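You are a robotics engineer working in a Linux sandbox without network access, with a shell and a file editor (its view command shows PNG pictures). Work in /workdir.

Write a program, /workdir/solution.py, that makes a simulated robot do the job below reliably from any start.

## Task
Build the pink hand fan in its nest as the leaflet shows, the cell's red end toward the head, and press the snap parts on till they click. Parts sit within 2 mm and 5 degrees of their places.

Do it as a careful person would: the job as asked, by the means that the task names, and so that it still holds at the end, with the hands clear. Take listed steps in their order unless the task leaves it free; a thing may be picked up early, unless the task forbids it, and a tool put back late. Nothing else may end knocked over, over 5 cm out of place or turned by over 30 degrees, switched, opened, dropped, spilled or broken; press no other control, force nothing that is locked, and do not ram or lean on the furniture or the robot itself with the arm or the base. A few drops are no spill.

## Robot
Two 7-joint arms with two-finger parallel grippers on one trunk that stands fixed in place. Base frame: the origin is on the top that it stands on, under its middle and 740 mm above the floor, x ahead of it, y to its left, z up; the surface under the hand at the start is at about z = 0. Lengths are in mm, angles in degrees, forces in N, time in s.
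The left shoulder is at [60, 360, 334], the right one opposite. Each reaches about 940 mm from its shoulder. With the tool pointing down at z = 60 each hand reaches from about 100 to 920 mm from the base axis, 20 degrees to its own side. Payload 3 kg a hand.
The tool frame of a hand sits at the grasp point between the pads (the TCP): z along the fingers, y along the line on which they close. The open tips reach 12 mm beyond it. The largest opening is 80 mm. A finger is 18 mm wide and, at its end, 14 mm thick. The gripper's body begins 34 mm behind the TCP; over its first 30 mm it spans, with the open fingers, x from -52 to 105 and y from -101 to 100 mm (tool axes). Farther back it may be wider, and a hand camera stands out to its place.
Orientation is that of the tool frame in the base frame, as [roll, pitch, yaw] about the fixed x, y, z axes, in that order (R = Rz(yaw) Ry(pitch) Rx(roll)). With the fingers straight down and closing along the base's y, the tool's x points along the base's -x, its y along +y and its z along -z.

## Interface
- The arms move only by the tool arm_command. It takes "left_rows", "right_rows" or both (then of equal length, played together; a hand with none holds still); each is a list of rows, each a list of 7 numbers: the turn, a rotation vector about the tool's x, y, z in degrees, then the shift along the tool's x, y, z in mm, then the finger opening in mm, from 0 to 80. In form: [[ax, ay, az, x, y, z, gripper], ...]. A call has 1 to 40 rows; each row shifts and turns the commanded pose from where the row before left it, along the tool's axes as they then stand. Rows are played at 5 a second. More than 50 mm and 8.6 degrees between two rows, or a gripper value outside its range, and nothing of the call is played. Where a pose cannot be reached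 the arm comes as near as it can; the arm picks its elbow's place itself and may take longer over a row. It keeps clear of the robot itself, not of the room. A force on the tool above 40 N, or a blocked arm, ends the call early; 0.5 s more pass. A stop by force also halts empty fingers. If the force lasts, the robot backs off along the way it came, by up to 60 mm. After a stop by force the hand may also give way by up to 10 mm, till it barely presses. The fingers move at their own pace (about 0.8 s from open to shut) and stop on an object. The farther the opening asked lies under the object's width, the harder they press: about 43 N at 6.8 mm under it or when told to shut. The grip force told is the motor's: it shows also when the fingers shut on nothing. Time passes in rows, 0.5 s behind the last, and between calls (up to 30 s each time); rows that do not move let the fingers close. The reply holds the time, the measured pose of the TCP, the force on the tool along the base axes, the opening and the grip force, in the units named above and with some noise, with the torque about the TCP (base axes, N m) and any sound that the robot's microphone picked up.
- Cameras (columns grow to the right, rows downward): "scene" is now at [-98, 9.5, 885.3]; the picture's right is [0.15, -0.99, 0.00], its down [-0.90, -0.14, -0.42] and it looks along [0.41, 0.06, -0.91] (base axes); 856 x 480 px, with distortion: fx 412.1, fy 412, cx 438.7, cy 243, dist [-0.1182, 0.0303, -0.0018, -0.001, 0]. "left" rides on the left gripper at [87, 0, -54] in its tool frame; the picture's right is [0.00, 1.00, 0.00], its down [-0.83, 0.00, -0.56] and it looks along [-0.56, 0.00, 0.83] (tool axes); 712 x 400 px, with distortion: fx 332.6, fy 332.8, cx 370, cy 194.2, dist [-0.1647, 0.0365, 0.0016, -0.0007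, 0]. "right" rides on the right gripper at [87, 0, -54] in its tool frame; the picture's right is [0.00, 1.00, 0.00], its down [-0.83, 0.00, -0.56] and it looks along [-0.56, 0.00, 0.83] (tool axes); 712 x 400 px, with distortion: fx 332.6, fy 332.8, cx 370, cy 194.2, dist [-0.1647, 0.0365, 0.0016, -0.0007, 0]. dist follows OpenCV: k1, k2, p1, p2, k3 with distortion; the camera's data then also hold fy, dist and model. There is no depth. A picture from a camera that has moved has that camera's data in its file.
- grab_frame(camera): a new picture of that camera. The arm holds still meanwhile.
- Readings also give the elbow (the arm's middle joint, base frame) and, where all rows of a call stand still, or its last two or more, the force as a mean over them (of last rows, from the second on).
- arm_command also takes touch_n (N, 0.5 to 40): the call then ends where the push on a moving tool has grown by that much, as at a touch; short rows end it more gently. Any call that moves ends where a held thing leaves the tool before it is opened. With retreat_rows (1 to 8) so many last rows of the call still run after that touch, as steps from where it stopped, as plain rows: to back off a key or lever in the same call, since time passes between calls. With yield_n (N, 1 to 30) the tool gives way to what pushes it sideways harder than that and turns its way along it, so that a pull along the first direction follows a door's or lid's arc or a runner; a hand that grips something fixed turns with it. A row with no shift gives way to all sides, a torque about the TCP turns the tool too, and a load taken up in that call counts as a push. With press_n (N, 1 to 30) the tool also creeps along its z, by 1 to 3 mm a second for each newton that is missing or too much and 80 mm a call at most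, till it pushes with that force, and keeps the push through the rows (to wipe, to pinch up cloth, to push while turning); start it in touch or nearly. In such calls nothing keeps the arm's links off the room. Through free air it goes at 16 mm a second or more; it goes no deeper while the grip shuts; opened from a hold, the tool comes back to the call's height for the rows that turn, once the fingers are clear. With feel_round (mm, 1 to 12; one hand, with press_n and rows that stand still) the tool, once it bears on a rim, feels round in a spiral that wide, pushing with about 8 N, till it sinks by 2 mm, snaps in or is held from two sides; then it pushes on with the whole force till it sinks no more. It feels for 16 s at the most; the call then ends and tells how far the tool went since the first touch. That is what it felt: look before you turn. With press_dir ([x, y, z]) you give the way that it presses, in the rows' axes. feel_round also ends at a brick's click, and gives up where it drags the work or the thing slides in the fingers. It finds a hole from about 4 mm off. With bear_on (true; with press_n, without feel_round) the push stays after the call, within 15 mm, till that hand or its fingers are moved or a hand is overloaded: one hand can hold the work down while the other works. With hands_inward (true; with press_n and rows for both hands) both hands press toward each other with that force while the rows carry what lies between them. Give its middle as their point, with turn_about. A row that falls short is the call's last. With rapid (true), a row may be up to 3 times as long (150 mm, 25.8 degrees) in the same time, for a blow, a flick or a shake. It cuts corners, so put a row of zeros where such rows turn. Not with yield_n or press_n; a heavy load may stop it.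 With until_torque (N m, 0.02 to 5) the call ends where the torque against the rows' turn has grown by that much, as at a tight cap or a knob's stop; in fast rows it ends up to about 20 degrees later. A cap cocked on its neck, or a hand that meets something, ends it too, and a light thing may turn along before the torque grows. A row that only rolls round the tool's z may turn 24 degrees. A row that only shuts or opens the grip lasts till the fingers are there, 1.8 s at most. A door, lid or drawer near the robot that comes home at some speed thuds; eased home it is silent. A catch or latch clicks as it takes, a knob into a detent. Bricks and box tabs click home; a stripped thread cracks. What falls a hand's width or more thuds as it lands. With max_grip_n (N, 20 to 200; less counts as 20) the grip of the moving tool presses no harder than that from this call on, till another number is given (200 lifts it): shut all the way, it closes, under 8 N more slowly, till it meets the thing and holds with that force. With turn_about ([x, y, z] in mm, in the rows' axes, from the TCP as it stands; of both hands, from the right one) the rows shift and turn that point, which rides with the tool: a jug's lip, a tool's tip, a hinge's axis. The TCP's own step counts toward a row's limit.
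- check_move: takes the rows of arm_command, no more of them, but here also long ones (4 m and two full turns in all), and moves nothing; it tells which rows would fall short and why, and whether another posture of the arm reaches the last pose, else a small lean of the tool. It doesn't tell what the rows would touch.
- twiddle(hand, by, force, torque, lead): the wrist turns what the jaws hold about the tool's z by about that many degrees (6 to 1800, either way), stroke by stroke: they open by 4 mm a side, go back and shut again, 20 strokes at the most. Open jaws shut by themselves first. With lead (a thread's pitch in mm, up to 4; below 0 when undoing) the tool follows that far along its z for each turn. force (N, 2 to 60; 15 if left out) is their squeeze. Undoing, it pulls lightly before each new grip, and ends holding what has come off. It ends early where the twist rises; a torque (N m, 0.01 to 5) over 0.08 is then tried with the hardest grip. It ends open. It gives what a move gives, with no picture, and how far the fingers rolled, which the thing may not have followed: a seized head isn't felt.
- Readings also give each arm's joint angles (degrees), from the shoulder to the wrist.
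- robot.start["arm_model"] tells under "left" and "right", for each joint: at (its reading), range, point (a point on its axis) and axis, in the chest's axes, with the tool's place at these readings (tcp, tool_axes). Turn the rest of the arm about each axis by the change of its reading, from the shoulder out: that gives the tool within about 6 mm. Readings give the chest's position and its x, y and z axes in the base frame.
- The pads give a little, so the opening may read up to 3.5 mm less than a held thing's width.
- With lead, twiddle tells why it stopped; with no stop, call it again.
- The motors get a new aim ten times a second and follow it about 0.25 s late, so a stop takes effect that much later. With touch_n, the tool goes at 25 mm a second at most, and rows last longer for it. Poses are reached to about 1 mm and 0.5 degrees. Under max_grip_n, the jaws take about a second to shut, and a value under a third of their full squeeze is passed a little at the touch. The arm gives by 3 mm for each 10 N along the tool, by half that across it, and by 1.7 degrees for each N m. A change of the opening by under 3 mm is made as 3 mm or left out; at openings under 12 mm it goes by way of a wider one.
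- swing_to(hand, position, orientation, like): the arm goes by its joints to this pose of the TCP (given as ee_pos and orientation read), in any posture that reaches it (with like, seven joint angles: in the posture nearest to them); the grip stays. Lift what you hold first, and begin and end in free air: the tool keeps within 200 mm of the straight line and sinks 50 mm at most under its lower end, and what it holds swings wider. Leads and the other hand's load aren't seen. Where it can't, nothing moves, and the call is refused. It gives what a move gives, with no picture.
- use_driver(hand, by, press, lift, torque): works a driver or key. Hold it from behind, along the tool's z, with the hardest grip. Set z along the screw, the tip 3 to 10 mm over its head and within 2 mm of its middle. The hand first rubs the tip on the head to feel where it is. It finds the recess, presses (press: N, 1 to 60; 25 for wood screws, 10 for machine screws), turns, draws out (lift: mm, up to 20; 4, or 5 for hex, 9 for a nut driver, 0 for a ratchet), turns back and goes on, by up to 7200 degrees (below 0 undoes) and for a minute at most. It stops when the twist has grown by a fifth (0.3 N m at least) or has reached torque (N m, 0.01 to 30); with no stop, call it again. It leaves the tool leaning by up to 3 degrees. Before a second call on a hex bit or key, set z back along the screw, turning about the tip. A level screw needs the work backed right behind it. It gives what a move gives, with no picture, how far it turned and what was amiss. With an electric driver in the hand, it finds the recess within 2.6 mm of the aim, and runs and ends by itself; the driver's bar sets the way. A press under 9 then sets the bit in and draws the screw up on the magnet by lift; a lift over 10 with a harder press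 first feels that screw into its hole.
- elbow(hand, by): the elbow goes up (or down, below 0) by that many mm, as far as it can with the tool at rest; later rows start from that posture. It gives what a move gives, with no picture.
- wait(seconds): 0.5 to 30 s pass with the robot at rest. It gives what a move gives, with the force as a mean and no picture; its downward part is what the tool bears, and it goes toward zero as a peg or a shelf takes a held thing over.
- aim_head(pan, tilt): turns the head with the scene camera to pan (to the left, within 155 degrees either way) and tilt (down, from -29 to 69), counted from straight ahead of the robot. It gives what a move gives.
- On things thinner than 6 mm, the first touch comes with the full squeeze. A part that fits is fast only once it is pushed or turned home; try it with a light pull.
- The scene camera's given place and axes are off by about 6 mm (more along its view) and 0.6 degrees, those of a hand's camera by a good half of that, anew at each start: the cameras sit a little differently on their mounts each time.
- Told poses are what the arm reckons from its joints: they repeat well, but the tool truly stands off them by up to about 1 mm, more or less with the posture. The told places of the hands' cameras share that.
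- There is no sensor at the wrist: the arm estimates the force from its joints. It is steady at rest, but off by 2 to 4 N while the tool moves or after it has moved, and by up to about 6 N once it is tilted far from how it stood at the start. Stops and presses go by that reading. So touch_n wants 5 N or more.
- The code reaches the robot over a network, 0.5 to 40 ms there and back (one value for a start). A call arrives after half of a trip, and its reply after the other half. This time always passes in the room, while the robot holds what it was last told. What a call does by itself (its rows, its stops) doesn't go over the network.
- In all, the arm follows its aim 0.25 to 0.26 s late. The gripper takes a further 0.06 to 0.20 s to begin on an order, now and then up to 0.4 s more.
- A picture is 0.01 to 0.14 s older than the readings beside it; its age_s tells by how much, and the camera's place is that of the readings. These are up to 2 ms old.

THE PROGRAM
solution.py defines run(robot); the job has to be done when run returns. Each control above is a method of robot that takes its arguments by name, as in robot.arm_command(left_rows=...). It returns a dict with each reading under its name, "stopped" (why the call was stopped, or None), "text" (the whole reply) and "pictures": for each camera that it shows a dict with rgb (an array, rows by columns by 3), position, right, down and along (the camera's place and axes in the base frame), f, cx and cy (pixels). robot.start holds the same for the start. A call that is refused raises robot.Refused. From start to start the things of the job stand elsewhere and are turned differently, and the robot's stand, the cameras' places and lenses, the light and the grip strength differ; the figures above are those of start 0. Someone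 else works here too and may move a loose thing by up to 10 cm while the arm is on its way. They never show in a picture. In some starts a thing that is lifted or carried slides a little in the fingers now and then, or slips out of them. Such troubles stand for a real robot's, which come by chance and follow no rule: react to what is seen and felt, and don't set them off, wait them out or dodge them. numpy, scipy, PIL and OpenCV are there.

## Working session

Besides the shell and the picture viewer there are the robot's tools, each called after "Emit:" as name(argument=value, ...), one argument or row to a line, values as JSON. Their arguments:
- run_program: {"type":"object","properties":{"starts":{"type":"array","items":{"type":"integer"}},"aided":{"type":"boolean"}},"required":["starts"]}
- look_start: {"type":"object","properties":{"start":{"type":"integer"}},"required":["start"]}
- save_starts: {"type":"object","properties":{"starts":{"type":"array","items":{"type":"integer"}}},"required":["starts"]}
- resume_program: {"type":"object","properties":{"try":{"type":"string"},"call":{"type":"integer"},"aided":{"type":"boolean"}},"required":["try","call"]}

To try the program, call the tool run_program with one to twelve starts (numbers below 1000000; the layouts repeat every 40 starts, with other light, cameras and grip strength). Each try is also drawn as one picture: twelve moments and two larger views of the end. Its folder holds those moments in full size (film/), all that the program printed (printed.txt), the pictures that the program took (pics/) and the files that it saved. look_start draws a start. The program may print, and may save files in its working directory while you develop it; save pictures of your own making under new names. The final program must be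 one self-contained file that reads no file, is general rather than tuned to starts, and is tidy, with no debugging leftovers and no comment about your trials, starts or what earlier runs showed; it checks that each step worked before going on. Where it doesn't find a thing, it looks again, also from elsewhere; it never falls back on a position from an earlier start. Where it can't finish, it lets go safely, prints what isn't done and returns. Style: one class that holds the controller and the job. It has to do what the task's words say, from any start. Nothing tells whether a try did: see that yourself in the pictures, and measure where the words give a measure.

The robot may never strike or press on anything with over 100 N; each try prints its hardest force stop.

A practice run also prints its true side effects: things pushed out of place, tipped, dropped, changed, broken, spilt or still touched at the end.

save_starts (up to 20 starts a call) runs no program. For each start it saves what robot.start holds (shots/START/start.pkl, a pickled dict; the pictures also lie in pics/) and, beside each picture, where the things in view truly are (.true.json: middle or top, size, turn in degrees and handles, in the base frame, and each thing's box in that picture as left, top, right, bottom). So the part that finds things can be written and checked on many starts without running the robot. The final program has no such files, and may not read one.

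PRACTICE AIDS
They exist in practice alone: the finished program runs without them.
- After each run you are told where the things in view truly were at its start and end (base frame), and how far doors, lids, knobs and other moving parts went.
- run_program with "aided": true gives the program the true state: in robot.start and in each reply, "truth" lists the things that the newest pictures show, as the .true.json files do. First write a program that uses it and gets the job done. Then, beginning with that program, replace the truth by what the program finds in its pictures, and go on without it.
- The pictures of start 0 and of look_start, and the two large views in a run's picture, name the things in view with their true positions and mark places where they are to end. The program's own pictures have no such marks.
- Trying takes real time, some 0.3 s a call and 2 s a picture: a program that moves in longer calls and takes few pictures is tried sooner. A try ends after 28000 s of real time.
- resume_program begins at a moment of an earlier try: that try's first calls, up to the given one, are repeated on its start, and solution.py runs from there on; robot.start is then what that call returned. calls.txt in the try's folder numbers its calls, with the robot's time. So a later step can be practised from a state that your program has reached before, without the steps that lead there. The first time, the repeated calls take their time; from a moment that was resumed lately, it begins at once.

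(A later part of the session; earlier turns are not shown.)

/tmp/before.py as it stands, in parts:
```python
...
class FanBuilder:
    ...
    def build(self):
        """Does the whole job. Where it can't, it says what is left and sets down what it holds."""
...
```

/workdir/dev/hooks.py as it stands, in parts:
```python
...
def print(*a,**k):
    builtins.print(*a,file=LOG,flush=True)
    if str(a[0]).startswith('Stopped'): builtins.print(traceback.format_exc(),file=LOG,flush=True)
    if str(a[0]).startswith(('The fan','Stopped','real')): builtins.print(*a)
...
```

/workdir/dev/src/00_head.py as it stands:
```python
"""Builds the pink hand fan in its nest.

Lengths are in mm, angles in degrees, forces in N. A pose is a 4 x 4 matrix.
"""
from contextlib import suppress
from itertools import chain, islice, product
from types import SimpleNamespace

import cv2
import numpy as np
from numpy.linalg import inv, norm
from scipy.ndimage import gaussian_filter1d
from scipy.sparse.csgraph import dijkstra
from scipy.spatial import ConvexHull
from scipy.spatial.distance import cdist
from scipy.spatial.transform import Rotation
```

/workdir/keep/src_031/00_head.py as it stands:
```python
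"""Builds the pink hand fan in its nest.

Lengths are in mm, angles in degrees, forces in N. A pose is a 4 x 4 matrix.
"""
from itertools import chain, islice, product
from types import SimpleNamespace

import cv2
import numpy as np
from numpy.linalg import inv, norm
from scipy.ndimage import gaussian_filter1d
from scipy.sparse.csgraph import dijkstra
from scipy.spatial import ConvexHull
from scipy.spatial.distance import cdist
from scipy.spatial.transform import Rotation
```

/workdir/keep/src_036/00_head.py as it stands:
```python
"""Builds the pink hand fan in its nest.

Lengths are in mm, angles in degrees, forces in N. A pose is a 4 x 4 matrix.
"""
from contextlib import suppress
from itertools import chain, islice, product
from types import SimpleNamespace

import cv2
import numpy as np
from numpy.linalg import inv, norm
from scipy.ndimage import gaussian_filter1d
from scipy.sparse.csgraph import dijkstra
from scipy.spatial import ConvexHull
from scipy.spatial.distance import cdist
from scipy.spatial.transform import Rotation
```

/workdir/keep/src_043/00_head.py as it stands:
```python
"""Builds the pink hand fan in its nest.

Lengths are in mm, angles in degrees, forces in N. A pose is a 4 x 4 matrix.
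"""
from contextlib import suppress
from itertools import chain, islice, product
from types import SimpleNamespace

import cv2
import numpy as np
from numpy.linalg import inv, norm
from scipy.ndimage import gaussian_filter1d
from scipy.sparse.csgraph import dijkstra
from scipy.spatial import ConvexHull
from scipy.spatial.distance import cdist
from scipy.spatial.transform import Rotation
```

```bash
cd /workdir; cat /tmp/e.py; cat dev/ed.py; cat dev/ee
```

```text
from ed import *
HEAD='/workdir/dev/src/00_head.py'
sub(HEAD,'''Lengths are in mm, angles in degrees, forces in N. A pose is a 4 x 4 matrix.
''','''The scene camera finds the nest and the parts by their colours, and each hand's camera is calibrated on the nest.
Part by part, in the leaflet's order, a hand then measures the part from close by, takes it, measures it again in
the fingers, lowers it into its seat by feel and, where it snaps, presses until the click is heard. A part that
has been moved, has slipped or lies awkwardly is sought again, set down on a free spot and taken anew.

Lengths are in mm, angles in degrees, forces in N. A pose is a 4 x 4 matrix.
''')
cut(ARM,'HAND_BALLS = np.r_[','def arm_balls','''HAND_BALLS = np.r_[balls((-9, 9), np.linspace(-92, 92, 11), (-45,), 11),
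                   balls((0,), np.linspace(-74, 74, 7), (-72,), 31), balls((0,), (-84, 84), (-112,), 20),
                   balls((-50.5,), (-16.5, 16.5), (-46.5, -79.5), 2), balls((-35,), (0,), (-63,), 17),
                   balls((93.5,), (-12, 12), (-50.5,), 2), balls((107,), (-12, 12), (-68,), 2),
                   balls((89,), (0,), (-68,), 17), balls((58,), (0,), (-80,), 14),
                   balls((0,), (0,), (-125, -165, -205, -245), 52)]


''')
sub(EDG,'''        body.corners, body.planes, body.edges = placed(pose, body.corners), body.planes @ inv(pose), body.edges @ pose[:3, :3].T
''','''        body.corners, body.planes = placed(pose, body.corners), body.planes @ inv(pose)
        body.edges = body.edges @ pose[:3, :3].T
''')
sub(EDG,'''for camera in cameras], spread, reaches)''','''for camera in cameras],
                                  spread, reaches)''')
sub(EDG,'''    rays = np.c_[cv2.undistortPoints(pixels[:, None], np.eye(3), np.asarray(before.dist, float))[:, 0], np.ones(len(rows))]
''','''    rays = level(cv2.undistortPoints(pixels[:, None], np.eye(3), np.asarray(before.dist, float))[:, 0], 1.0)
''')
sub(EDG,'count=count)\n\n\n\n','count=count)\n\n\n')
sub(PAR,'''*MODELS["motor"][2:5], prism(circle(1.5), 18, 25, "pale", "sides")],
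                     (1, 90), mark=MODELS["motor"][3], look=[patch("white grey black brass", circle(10), 8, 18)], plain=0.75),''','''*MODELS["motor"][2:5],
                      prism(circle(1.5), 18, 25, "pale", "sides")], (1, 90), mark=MODELS["motor"][3],
                     look=[patch("white grey black brass", circle(10), 8, 18)], plain=0.75),''')
sub(PAR,'''(1, 180), mark=dot(oblong''','''(1, 180),
                            mark=dot(oblong''')
sub(PAR,'''0, 1.6), patch("black green grey", oblong(-6, 6, -6, 6), 2, 9),
                     patch("white grey", circle(2.5), 10, 19)],''','''0, 1.6),
                     patch("black green grey", oblong(-6, 6, -6, 6), 2, 9), patch("white grey", circle(2.5), 10, 19)],''')
sub(PAR,'''"cell": (360, 15), "switch board": (360, 20),
         "handle shell": (180, 10)}''','''"cell": (360, 15),
         "switch board": (360, 20), "handle shell": (180, 10)}''')
sub(PAR,'''level(circle(58)[::5], 142), level(oblong(-140, 0, -55, 55), 100)]),''','''level(circle(58)[::5], 142),
                        level(oblong(-140, 0, -55, 55), 100)]),''')
sub(PAR,'''47, 87), prism(oblong(-130, 76, -28, 28), 87, 110),
              prism(circle(21),''','''47, 87),
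              prism(oblong(-130, 76, -28, 28), 87, 110), prism(circle(21),''')
sub(PAR,'''for tips in (1, 5)), turns=ANY),''','''for tips in (1, 5)),
                  turns=ANY),''')
sub(PAR,'''FOOT = np.r_[''','''# The feet and shoulders of the arms, and the camera mast.
FOOT = np.r_[''')
cut(MAP,'PALETTE = {','def map_cells','''PALETTE = {"mat": [(30, 92, 94), (18, 55, 56)], "green": [(36, 85, 48)], "pink": [(205, 155, 183), (140, 96, 118)],
           "yellow": [(220, 190, 60)], "gold": [(225, 188, 110)], "brass": [(135, 120, 90)],
           "white": [(205, 208, 218)], "grey": [(118, 124, 136)], "black": [(52, 60, 65), (24, 27, 29)],
           "blue": [(55, 95, 190)], "red": [(200, 55, 55)]}


''')
sub(CAL,'''        fingers = finger_balls(self.opening[side])
        if clearance(placed(self.tool(side), fingers[:, :3]), fingers[:, 3], posed(self.leaflet, [solid(tent(0))])).min() < 35:''','''        fingers, leaflet = finger_balls(self.opening[side]), posed(self.leaflet, [solid(tent(0))])
        if clearance(placed(self.tool(side), fingers[:, :3]), fingers[:, 3], leaflet).min() < 35:''')
sub(CAL,'''        view.covers = view.covers + leaflet * bool((leaflet[0].corners[:, 2] > 0.5 * norm(leaflet[0].corners, axis=1)).all())
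''','''        if (unit(leaflet[0].corners)[:, 2] > 0.5).all():
            view.covers = view.covers + leaflet
''')
sub(CAL,'''            options = [(score * 0.6 ** sum(other == name and norm(place - pose[:3, 3]) < 25 for other, place in self.misled),
                        pose) for score, pose in spot(view, name, near, radius)
''','''            missed = [place for other, place in self.misled if other == name]
            options = [(score * 0.6 ** sum(norm(place - pose[:3, 3]) < 25 for place in missed), pose)
                       for score, pose in spot(view, name, near, radius)
''')
sub(CAL,'''flat on the mat or, where that suits them better, raised or leaning.''','''flat on the mat or, if that suits them better, raised or leaning.''')
sub(CAL,'''        guesses = [guess @ shift(yaw=angle) for angle in range(0, 360, {"handle shell": 180, "switch board": 90}.get(name, 360))]
''','''        alike = {"handle shell": 180, "switch board": 90}.get(name, 360)
        guesses = [guess @ shift(yaw=angle) for angle in range(0, 360, alike)]
''')
sub(CAL,'''for lean in leans), key=lambda fit: fit.count)''','''for lean in leans),
                   key=lambda fit: fit.count)''')
sub(JOB,'''            sweep, along = hand * (36.5 - way.width / 2), np.sign(pitch) * 9 - (height - 0.7) / np.sin(np.radians(pitch))
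''','''            sweep = hand * (36.5 - way.width / 2)
            along = np.sign(pitch) * 9 - (height - 0.7) / np.sin(np.radians(pitch))
''')
sub(JOB,'''hover=hover, hand=hand, blind=blind, cost=cost))''','''hover=hover, hand=hand, blind=blind,
                                             cost=cost))''')
sub(JOB,'''                    if way not in onward:
                        onward[way] = min(400, self.seat_plan(side, name, inv(grip.tool) @ option.part)[0]) if direct else 400
''','''                    if way not in onward:
                        in_hand = inv(grip.tool) @ option.part
                        onward[way] = min(400, self.seat_plan(side, name, in_hand)[0]) if direct else 400
''')
sub(JOB,'''If the fingers no longer stand at its width, it hangs lower, by a thinner place.''','''If the fingers have left its width, it hangs lower, by a thinner place.''')
sub(JOB,'''width=grip.width, rest=grip.rest, firm=True)''','''width=grip.width, rest=grip.rest,
                                    firm=True)''')
sub(JOB,'''where the grip is meant for that. Tells whether it is in the hand.''','''where the grip is meant for that. Tells whether it is held.''')
sub(JOB,'''        awkward = {arm: 2 * np.maximum(np.abs(norm((spots - SHOULDER[arm])[:, :2], axis=1) - 480) - 140, 0) for arm in SIDES}
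''','''        awkward = {arm: 2 * np.maximum(np.abs(norm((spots - SHOULDER[arm])[:, :2], axis=1) - 480) - 140, 0)
                   for arm in SIDES}
''')
sub(JOB,'''"""The pose of the back shell, which has some play in the nest, or of its place there, as a hand's view shows it."""''','''"""The pose in a hand's view of the back shell, which has some play in the nest, or of its place there."""''')
sub(JOB,'''                    raise RuntimeError(f"the {name} " + ("can't be reached" if name in self.places else "was not found"))
''','''                    amiss = "can't be reached" if name in self.places else "was not found"
                    raise RuntimeError(f"the {name} {amiss}")
''')
import re
s=open(MAP).read(); open(MAP,'w').write(s.rstrip('\n')+'\n\n')
def sub(p,old,new,count=1):
    p='/workdir/dev/'+p; s=open(p).read(); assert old in s,(p,old[:60]); open(p,'w').write(s.replace(old,new,count))
def cut(p,a,b,new):
    p='/workdir/dev/'+p; s=open(p).read(); i=s.index(a); j=s.index(b,i) if b else len(s); open(p,'w').write(s[:i]+new+s[j:])
ARM,EDG,PAR,MAP,CLS,CAL,JOB,HK=('src/20_arm.py','src/30_edges.py','src/40_parts.py','src/50_maps.py','src/60_class.py','src/70_calib.py','src/80_job.py','hooks.py')
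#!/bin/bash
cd /workdir/dev; python -c "import sys; sys.path.insert(0,'.'); exec(open('/tmp/e.py').read())"
```

```bash
cd /workdir; cat dev/build.py; cat dev/lint.py
```

```text
import glob,sys,re
src=''.join(open(f).read() for f in sorted(glob.glob('/workdir/dev/src/*.py')))
src=re.sub(r'class FanBuilder\(FanBuilder\):  #JOIN\n','',src)
for extra in sys.argv[1:]: src+='\n\n'+open('/workdir/dev/'+extra).read()
open('/workdir/solution.py','w').write(src)
compile(src,'solution.py','exec'); print(len(src.splitlines()),'lines')
import ast,re,collections,sys
src=open('/workdir/solution.py').read(); tree=ast.parse(src)
words=collections.Counter(re.findall(r'[A-Za-z_]\w*',re.sub(r'""".*?"""|#[^\n]*','',src,flags=re.S)))
print('once:',[w for w,c in words.items() if c==1 and re.search(rf'(def {w}\(|^{w} =|import .*\b{w}\b|self\.{w} =)',src,re.M)])
for f in ast.walk(tree):
    if isinstance(f,ast.FunctionDef):
        st={n.id for n in ast.walk(f) if isinstance(n,ast.Name) and isinstance(n.ctx,ast.Store)}|{a.arg for a in f.args.args}
        ld={n.id for n in ast.walk(f) if isinstance(n,ast.Name) and isinstance(n.ctx,ast.Load)}
        if st-ld-{'_','self'}: print('unused in',f.name,st-ld-{'_','self'})
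L=src.split('\n'); print(len(L),'lines; >120:',sum(len(l)>120 for l in L),'max',max(map(len,L)),'triple blanks',src.count('\n\n\n\n'))
if sys.argv[1:]:
    for i,l in enumerate(L,1):
        if len(l)>120: print(i,len(l),l)
```

```bash
cd /workdir/dev; sed -i "s#^HEAD=.*#HEAD='src/00_head.py'#; s#^s=open(MAP).read(); open(MAP,'w')#s=open('/workdir/dev/'+MAP).read(); open('/workdir/dev/'+MAP,'w')#" /tmp/e.py; ./ee; cd /workdir; python dev/build.py; python dev/lint.py all; grep -n -B3 -A2 -E '^\s*# -{2,}|^\s*# ={2,}' solution.py | cut -c1-110
```

```text
1816 lines
once: ['__init__', 'run']
1817 lines; >120: 0 max 120 triple blanks 0
21-from scipy.spatial.transform import Rotation
22-
23-
24:# ---------------------------------------------------------------- geometry
25-
26-def spin(axis, angle):
--
101-    return np.r_[outer * arc, inner * arc[::-1]]
102-
103-
104:# ---------------------------------------------------------------- the arms
105-
106-SIDES = ("left", "right")
--
226-    return np.array(stations)
227-
228-
229:# ---------------------------------------------------------------- edge models
230-
231-# Weights of red, green and blue under which a thing stands out from what lies round it.
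--
429-    pixels = project(after, np.array([placed(move, points) for move in moves])).astype(np.float32)
430-    return (cv2.remap(second, pixels, None, cv2.INTER_LINEAR) * wanted).sum((1, 2)) / (wanted ** 2).sum()
431-
432:# ---------------------------------------------------------------- the nest and the parts
433-
434-PLATE = 10.0        # top of the nest's plate
--
635-    """The level way from the axis of the nearer arm's base to a point."""
636-    return min(((point - SHOULDER[side]) * (1, 1, 0) for side in SIDES), key=norm)
637-
638:# ---------------------------------------------------------------- maps of the table
639-
640-CELL = 2.0                              # side of a map cell
--
785-    return cv2.dilate(hidden, cv2.getStructuringElement(cv2.MORPH_ELLIPSE, (2 * int(margin / CELL) + 1,) *
786-
787-
788:# ---------------------------------------------------------------- the controller and the job
789-
790-class FanBuilder:
--
816-        self.clicked = False
817-        self.held = None            # side, name and pose in the tool of the part in a hand
818-
819:    # ------------------------------------------------------------ readings and short moves
820-
821-    def call(self, control, **arguments):
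--
862-        self.opening[side] = float(opening)
863-        return self.call("arm_command", **{side + "_rows": [[0, 0, 0, 0, 0, 0, self.opening[side]]]})
864-
865:    # ------------------------------------------------------------ long moves
866-
867-    def tool_balls(self, side):
--
1019-            raise RuntimeError("an arm finds no way to its parking place")
1020-        return True
1021-
1022:    # ------------------------------------------------------------ pictures
1023-
1024-    def snap(self, camera):
--
1138-            self.mount[side] = self.mount[side] @ nudge(numbers[:6])
1139-            self.nest = self.nest_for[side] = nest @ nudge(numbers[6:12])
1140-
1141:    # ------------------------------------------------------------ finding the parts
1142-
1143-    def carve(self, view):
--
1317-            self.misled.append((name, believed[:3, 3]))
1318-        self.carve(view)
1319-        return name in self.places and (steady or fit.share > 0.7)
1320:    # ------------------------------------------------------------ taking and setting down
1321-
1322-    def seat_plan(self, side, name, in_hand):
--
1653-                return kept
1654-        raise RuntimeError(f"there is no room to set the {name} down")
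1655-
1656:    # ------------------------------------------------------------ fitting the parts
1657-
1658-    def fit_fan(self, view):
```

```bash
cd /workdir; python - <<'E'
s=open('dev/build.py').read()
s=s.replace("for extra in","src=re.sub(r'\\n+(# -{20,})',r'\\n\\n\\n\\1',src); src=re.sub(r'\\n+(    # -{20,})',r'\\n\\n\\1',src)\nfor extra in")
open('dev/build.py','w').write(s)
E
python dev/build.py; python dev/lint.py all; python - <<'E'
import ast,difflib
def norm(p):
    t=ast.parse(open(p).read())
    for n in ast.walk(t):
        if isinstance(n,(ast.FunctionDef,ast.ClassDef,ast.Module)) and ast.get_docstring(n): n.body=n.body[1:]
    return ast.unparse(t).split('\n')
for l in difflib.unified_diff(norm('/tmp/before.py'),norm('/workdir/solution.py'),lineterm='',n=0): print(l[:260])
E
```

```text
1819 lines
once: ['__init__', 'run']
1820 lines; >120: 0 max 120 triple blanks 0
--- 
+++ 
@@ -199 +199,2 @@
-        body.corners, body.planes, body.edges = (placed(pose, body.corners), body.planes @ inv(pose), body.edges @ pose[:3, :3].T)
+        body.corners, body.planes = (placed(pose, body.corners), body.planes @ inv(pose))
+        body.edges = body.edges @ pose[:3, :3].T
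@@ -313 +314 @@
-    rays = np.c_[cv2.undistortPoints(pixels[:, None], np.eye(3), np.asarray(before.dist, float))[:, 0], np.ones(len(rows))]
+    rays = level(cv2.undistortPoints(pixels[:, None], np.eye(3), np.asarray(before.dist, float))[:, 0], 1.0)
@@ -772,2 +773,2 @@
-        fingers = finger_balls(self.opening[side])
-        if clearance(placed(self.tool(side), fingers[:, :3]), fingers[:, 3], posed(self.leaflet, [solid(tent(0))])).min() < 35:
+        fingers, leaflet = (finger_balls(self.opening[side]), posed(self.leaflet, [solid(tent(0))]))
+        if clearance(placed(self.tool(side), fingers[:, :3]), fingers[:, 3], leaflet).min() < 35:
@@ -810 +811,2 @@
-        view.covers = view.covers + leaflet * bool((leaflet[0].corners[:, 2] > 0.5 * norm(leaflet[0].corners, axis=1)).all())
+        if (unit(leaflet[0].corners)[:, 2] > 0.5).all():
+            view.covers = view.covers + leaflet
@@ -814 +816,2 @@
-            options = [(score * 0.6 ** sum((other == name and norm(place - pose[:3, 3]) < 25 for other, place in self.misled)), pose) for score, pose in spot(view, name, near, radius) if clearance(placed(pose, centre)[None], 0.0, taken + self.room)[0] > 0]
+            missed = [place for other, place in self.misled if other == name]
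+            options = [(score * 0.6 ** sum((norm(place - pose[:3, 3]) < 25 for place in missed)), pose) for score, pose in spot(view, name, near, radius) if clearance(placed(pose, centre)[None], 0.0, taken + self.room)[0] > 0]
@@ -863 +866,2 @@
-        guesses = [guess @ shift(yaw=angle) for angle in range(0, 360, {'handle shell': 180, 'switch board': 90}.get(name, 360))]
+        alike = {'handle shell': 180, 'switch board': 90}.get(name, 360)
+        guesses = [guess @ shift(yaw=angle) for angle in range(0, 360, alike)]
@@ -987 +991,2 @@
-            sweep, along = (hand * (36.5 - way.width / 2), np.sign(pitch) * 9 - (height - 0.7) / np.sin(np.radians(pitch)))
+            sweep = hand * (36.5 - way.width / 2)
+            along = np.sign(pitch) * 9 - (height - 0.7) / np.sin(np.radians(pitch))
@@ -1056 +1061,2 @@
-                        onward[way] = min(400, self.seat_plan(side, name, inv(grip.tool) @ option.part)[0]) if direct else 400
+                        in_hand = inv(grip.tool) @ option.part
+                        onward[way] = min(400, self.seat_plan(side, name, in_hand)[0]) if direct else 400
@@ -1348 +1354,2 @@
-                    raise RuntimeError(f'the {name} ' + ("can't be reached" if name in self.places else 'was not found'))
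+                    amiss = "can't be reached" if name in self.places else 'was not found'
+                    raise RuntimeError(f'the {name} {amiss}')
```

```bash
cd /workdir; sed -n 1,230p solution.py
```

```text
"""Builds the pink hand fan in its nest.

The scene camera finds the nest and the parts by their colours, and each hand's camera is calibrated on the nest.
Part by part, in the leaflet's order, a hand then measures the part from close by, takes it, measures it again in
the fingers, lowers it into its seat by feel and, where it snaps, presses until the click is heard. A part that
has been moved, has slipped or lies awkwardly is sought again, set down on a free spot and taken anew.

Lengths are in mm, angles in degrees, forces in N. A pose is a 4 x 4 matrix.
"""
from contextlib import suppress
from itertools import chain, islice, product
from types import SimpleNamespace

import cv2
import numpy as np
from numpy.linalg import inv, norm
from scipy.ndimage import gaussian_filter1d
from scipy.sparse.csgraph import dijkstra
from scipy.spatial import ConvexHull
from scipy.spatial.distance import cdist
from scipy.spatial.transform import Rotation


# ---------------------------------------------------------------- geometry

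def spin(axis, angle):
    """Rotation matrices about the x (0), y (1) or z (2) axis for an array of angles."""
    angle = np.radians(angle)
    i, j = (axis + 1) % 3, (axis + 2) % 3
    matrix = np.zeros(np.shape(angle) + (3, 3))
    matrix[..., axis, axis] = 1
    matrix[..., i, i] = matrix[..., j, j] = np.cos(angle)
    matrix[..., j, i] = np.sin(angle)
    matrix[..., i, j] = -np.sin(angle)
    return matrix


def pose_of(position, rotation):
    pose = np.eye(4)
    pose[:3, :3], pose[:3, 3] = rotation, position
    return pose


def shift(x=0.0, y=0.0, z=0.0, yaw=0.0):
    return pose_of((x, y, z), spin(2, yaw))


def turn(axis, angle):
    return pose_of((0, 0, 0), spin(axis, angle))


def nudge(six):
    """The pose for a shift and a rotation vector."""
    return pose_of(six[:3], cv2.Rodrigues(np.radians(six[3:6]))[0])


def turn_vector(pose):
    return Rotation.from_matrix(pose[:3, :3]).as_rotvec(degrees=True)


def placed(pose, points):
    return np.asarray(points, float) @ pose[:3, :3].T + pose[:3, 3]


def bearing(vector):
    return np.degrees(np.arctan2(vector[1], vector[0]))


def yaw_of(pose):
    return bearing(pose[:, 0])


def tilt_of(pose):
    return np.degrees(np.arccos(np.clip(pose[2, 2], -1, 1)))


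def wrapped(angle, period=360):
    return (angle + period / 2) % period - period / 2


def unit(vectors):
    return vectors / norm(vectors, axis=-1, keepdims=True)


def circle(radius, x=0.0, y=0.0):
    angles = np.linspace(0, 2 * np.pi, max(16, int(12 + 1.5 * radius)), endpoint=False)
    return np.c_[x + radius * np.cos(angles), y + radius * np.sin(angles)]


def oblong(x0, x1, y0, y1):
    return np.array([[x0, y0], [x1, y0], [x1, y1], [x0, y1]], float)


def level(outline, height):
    return np.c_[outline, np.full(len(outline), height)]


def sector(inner, outer, start, end):
    angles = np.radians(np.linspace(start, end, 9))
    arc = np.c_[np.cos(angles), np.sin(angles)]
    return np.r_[outer * arc, inner * arc[::-1]]


# ---------------------------------------------------------------- the arms

SIDES = ("left", "right")
SHOULDER = {"left": np.array([60.0, 360, 334]), "right": np.array([60.0, -360, 334])}
SENSE = {"left": np.array([-1.0, 1, -1, 1, -1, 1, -1]), "right": np.ones(7)}
LINKS = np.array([[0, 0, 0], [0, 0, 0], [82.5, 0, 316], [-82.5, 0, 384], [0, 0, 0], [-88, 0, 0], [0, 0, 207]])
LOWEST = np.array([-164.0, -99, -164, 6, -164, -33, -209])
HIGHEST = np.array([164.0, 99, 164, 174, 164, 179, 119])
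PARKED = np.array([0.0, -35, 0, 100, 0, 115, 0])
DOWN = turn(1, 180)         # fingers down, hand camera on the side of -x
TIP = 12.2                  # from the TCP to the fingertips
EYE = np.array([87.0, 0, -54])
GAZE = np.array([-0.562, 0, 0.827])


def link_frames(side, joints):
    """Origin and axes of the seven links and of the tool, for an array of postures."""
    joints = np.asarray(joints, float) * SENSE[side]
    origin, axes, frames = SHOULDER[side] + 0 * joints[..., :3], np.eye(3), []
    for i, link in enumerate(LINKS):
        axes = axes @ spin(2 - i % 2, joints[..., i])
        frames.append((origin, axes))
        origin = origin + axes @ link
    return frames + [(origin, axes)]


def tool_at(side, joints):
    return pose_of(*link_frames(side, joints)[7])


def postures(side, pose, margin=4.0):
    """All postures that reach a pose, found in closed form for a row of angles of the last joint."""
    q7 = np.arange(LOWEST[6], HIGHEST[6], 2.0) * SENSE[side][6]
    hand = pose[:3, :3] @ spin(2, -q7)
    wrist = pose[:3, 3] - LINKS[6, 2] * pose[:3, 2] - LINKS[5, 0] * hand[:, :, 0]
    back = np.einsum("nji,nj->ni", hand, SHOULDER[side] - wrist)
    upper, lower = norm(LINKS[2]), norm(LINKS[3])
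    crook = np.arcsin(LINKS[2, 0] / upper) - np.arcsin(LINKS[3, 0] / lower)
    found = []
    with np.errstate(invalid="ignore"):
        q4 = np.degrees(np.arccos(((back ** 2).sum(1) - upper ** 2 - lower ** 2) / (2 * upper * lower)) + crook)
        span = -(spin(1, -q4) @ LINKS[2] + LINKS[3])
        roll = np.degrees(np.arcsin(-back[:, 1] / span[:, 0]))
    for q5 in (roll, wrapped(180 - roll)):
        q6 = np.arctan2(span[:, 0] * np.cos(np.radians(q5)), span[:, 2]) - np.arctan2(back[:, 0], back[:, 2])
        q6 = wrapped(np.degrees(q6) - 90) + 90
        arm = hand @ spin(1, -q6) @ spin(2, -q5) @ spin(1, -q4)
        for sign in (1, -1):
            q1 = np.arctan2(sign * arm[:, 1, 2], sign * arm[:, 0, 2])
            q2 = sign * np.arccos(np.clip(arm[:, 2, 2], -1, 1))
            q3 = np.arctan2(sign * arm[:, 2, 1], -sign * arm[:, 2, 0])
            found.append(np.c_[np.degrees(np.c_[q1, q2, q3]), q4, q5, q6, q7] * SENSE[side])
    found = np.concatenate(found)
    return found[((found > LOWEST + margin) & (found < HIGHEST - margin)).all(1)]


def strain(joints):
    """How awkward postures are: near a limit, with the elbow swung aside or with the wrist turned over."""
    room = np.minimum(joints - LOWEST, HIGHEST - joints)
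    swivel = np.abs(joints[..., 2]) * (0.3 + np.abs(joints[..., 1]) / 60)
    return 4 * np.clip(12 - room, 0, None).sum(-1) + swivel + 0.5 * np.abs(joints[..., 4])


def balls(xs, ys, zs, radius):
    return np.array([[x, y, z, radius] for x in xs for y in ys for z in zs], float)


def finger_balls(opening):
    """The fingers as balls (x, y, z, radius) in the tool frame."""
    half = opening / 2
    one = np.r_[balls((-6, 0, 6), (half + 3, half + 11), (TIP - 3, 0), 3), balls((-4, 4), (half + 17,), (-14,), 7),
                balls((-4, 4), (half + 30,), (-30,), 9)]
    return np.r_[one, one * (1, -1, 1, 1)]


# The gripper's body, the block at its back, the hand camera on its stalk, and the wrist.
HAND_BALLS = np.r_[balls((-9, 9), np.linspace(-92, 92, 11), (-45,), 11),
                   balls((0,), np.linspace(-74, 74, 7), (-72,), 31), balls((0,), (-84, 84), (-112,), 20),
                   balls((-50.5,), (-16.5, 16.5), (-46.5, -79.5), 2), balls((-35,), (0,), (-63,), 17),
                   balls((93.5,), (-12, 12), (-50.5,), 2), balls((107,), (-12, 12), (-68,), 2),
                   balls((89,), (0,), (-68,), 17), balls((58,), (0,), (-80,), 14),
                   balls((0,), (0,), (-125, -165, -205, -245), 52)]


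def arm_balls(side, joints, in_tool):
    """The arm from the elbow on, and the given balls of the tool frame, for an array of postures."""
    frames = link_frames(side, joints)
    elbow, wrist, (tcp, axes) = frames[3][0], frames[5][0], frames[7]
    across = 45 * frames[4][1][..., 1]
    links = [elbow + share * (wrist - elbow) for share in np.linspace(0, 1, 7)] + [wrist + across, wrist - across]
    centres = np.concatenate([np.stack(links, -2), tcp[..., None, :] + in_tool[:, :3] @ axes.swapaxes(-1, -2)], -2)
    return centres, np.r_[85, np.full(8, 65), in_tool[:, 3]]


def clearance(centres, radii, bodies):
    """The gap from each ball to the nearest of some convex bodies, up to 40 mm."""
    gap = np.full(centres.shape[:-1], 40.0)
    reach = np.broadcast_to(radii, gap.shape)
    for body in bodies:
        near = centres[..., 2] - reach < body.corners[:, 2].max() + 40
        distance = (centres[near] @ body.planes[:, :3].T + body.planes[:, 3]).max(1)
        gap[near] = np.minimum(gap[near], distance - reach[near])
    return gap


def way_stations(side, start, goal):
    """Postures through which an arm may go from one to another: raised ones on the way, and drawn-in ones."""
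    stations, ends = [], [tool_at(side, start)[:3, 3], tool_at(side, goal)[:3, 3]]
    for share in (0, 0.25, 0.5, 0.75, 1):
        between = start + share * (goal - start)
        for rise in (0, 40, 100, 220):
            position = ends[0] + share * (ends[1] - ends[0]) + (0, 0, rise)
            found = postures(side, pose_of(position, tool_at(side, between)[:3, :3]))
            if len(found):
                stations.append(found[np.abs(found - between).sum(1).argmin()])
    shapes = [PARKED, PARKED + (0, 0, 0, 25, 0, -35, 0)]
    for radius, height in ((330, 130), (360, 240), (400, 380), (520, 150), (520, 380)):
        found = postures(side, shift(*SHOULDER[side][:2]) @ shift(radius, 0, height) @ DOWN)
        shapes.append(found[strain(found).argmin()])
    for shape in shapes:
        for q1 in (start[0] + start[2], goal[0] + goal[2], (start[0] + start[2] + goal[0] + goal[2]) / 2, 0):
            stations += [np.r_[np.clip(q1, -150, 150), shape[1:6], q7] for q7 in (start[6], goal[6])]
    return np.array(stations)


# ---------------------------------------------------------------- edge models
```

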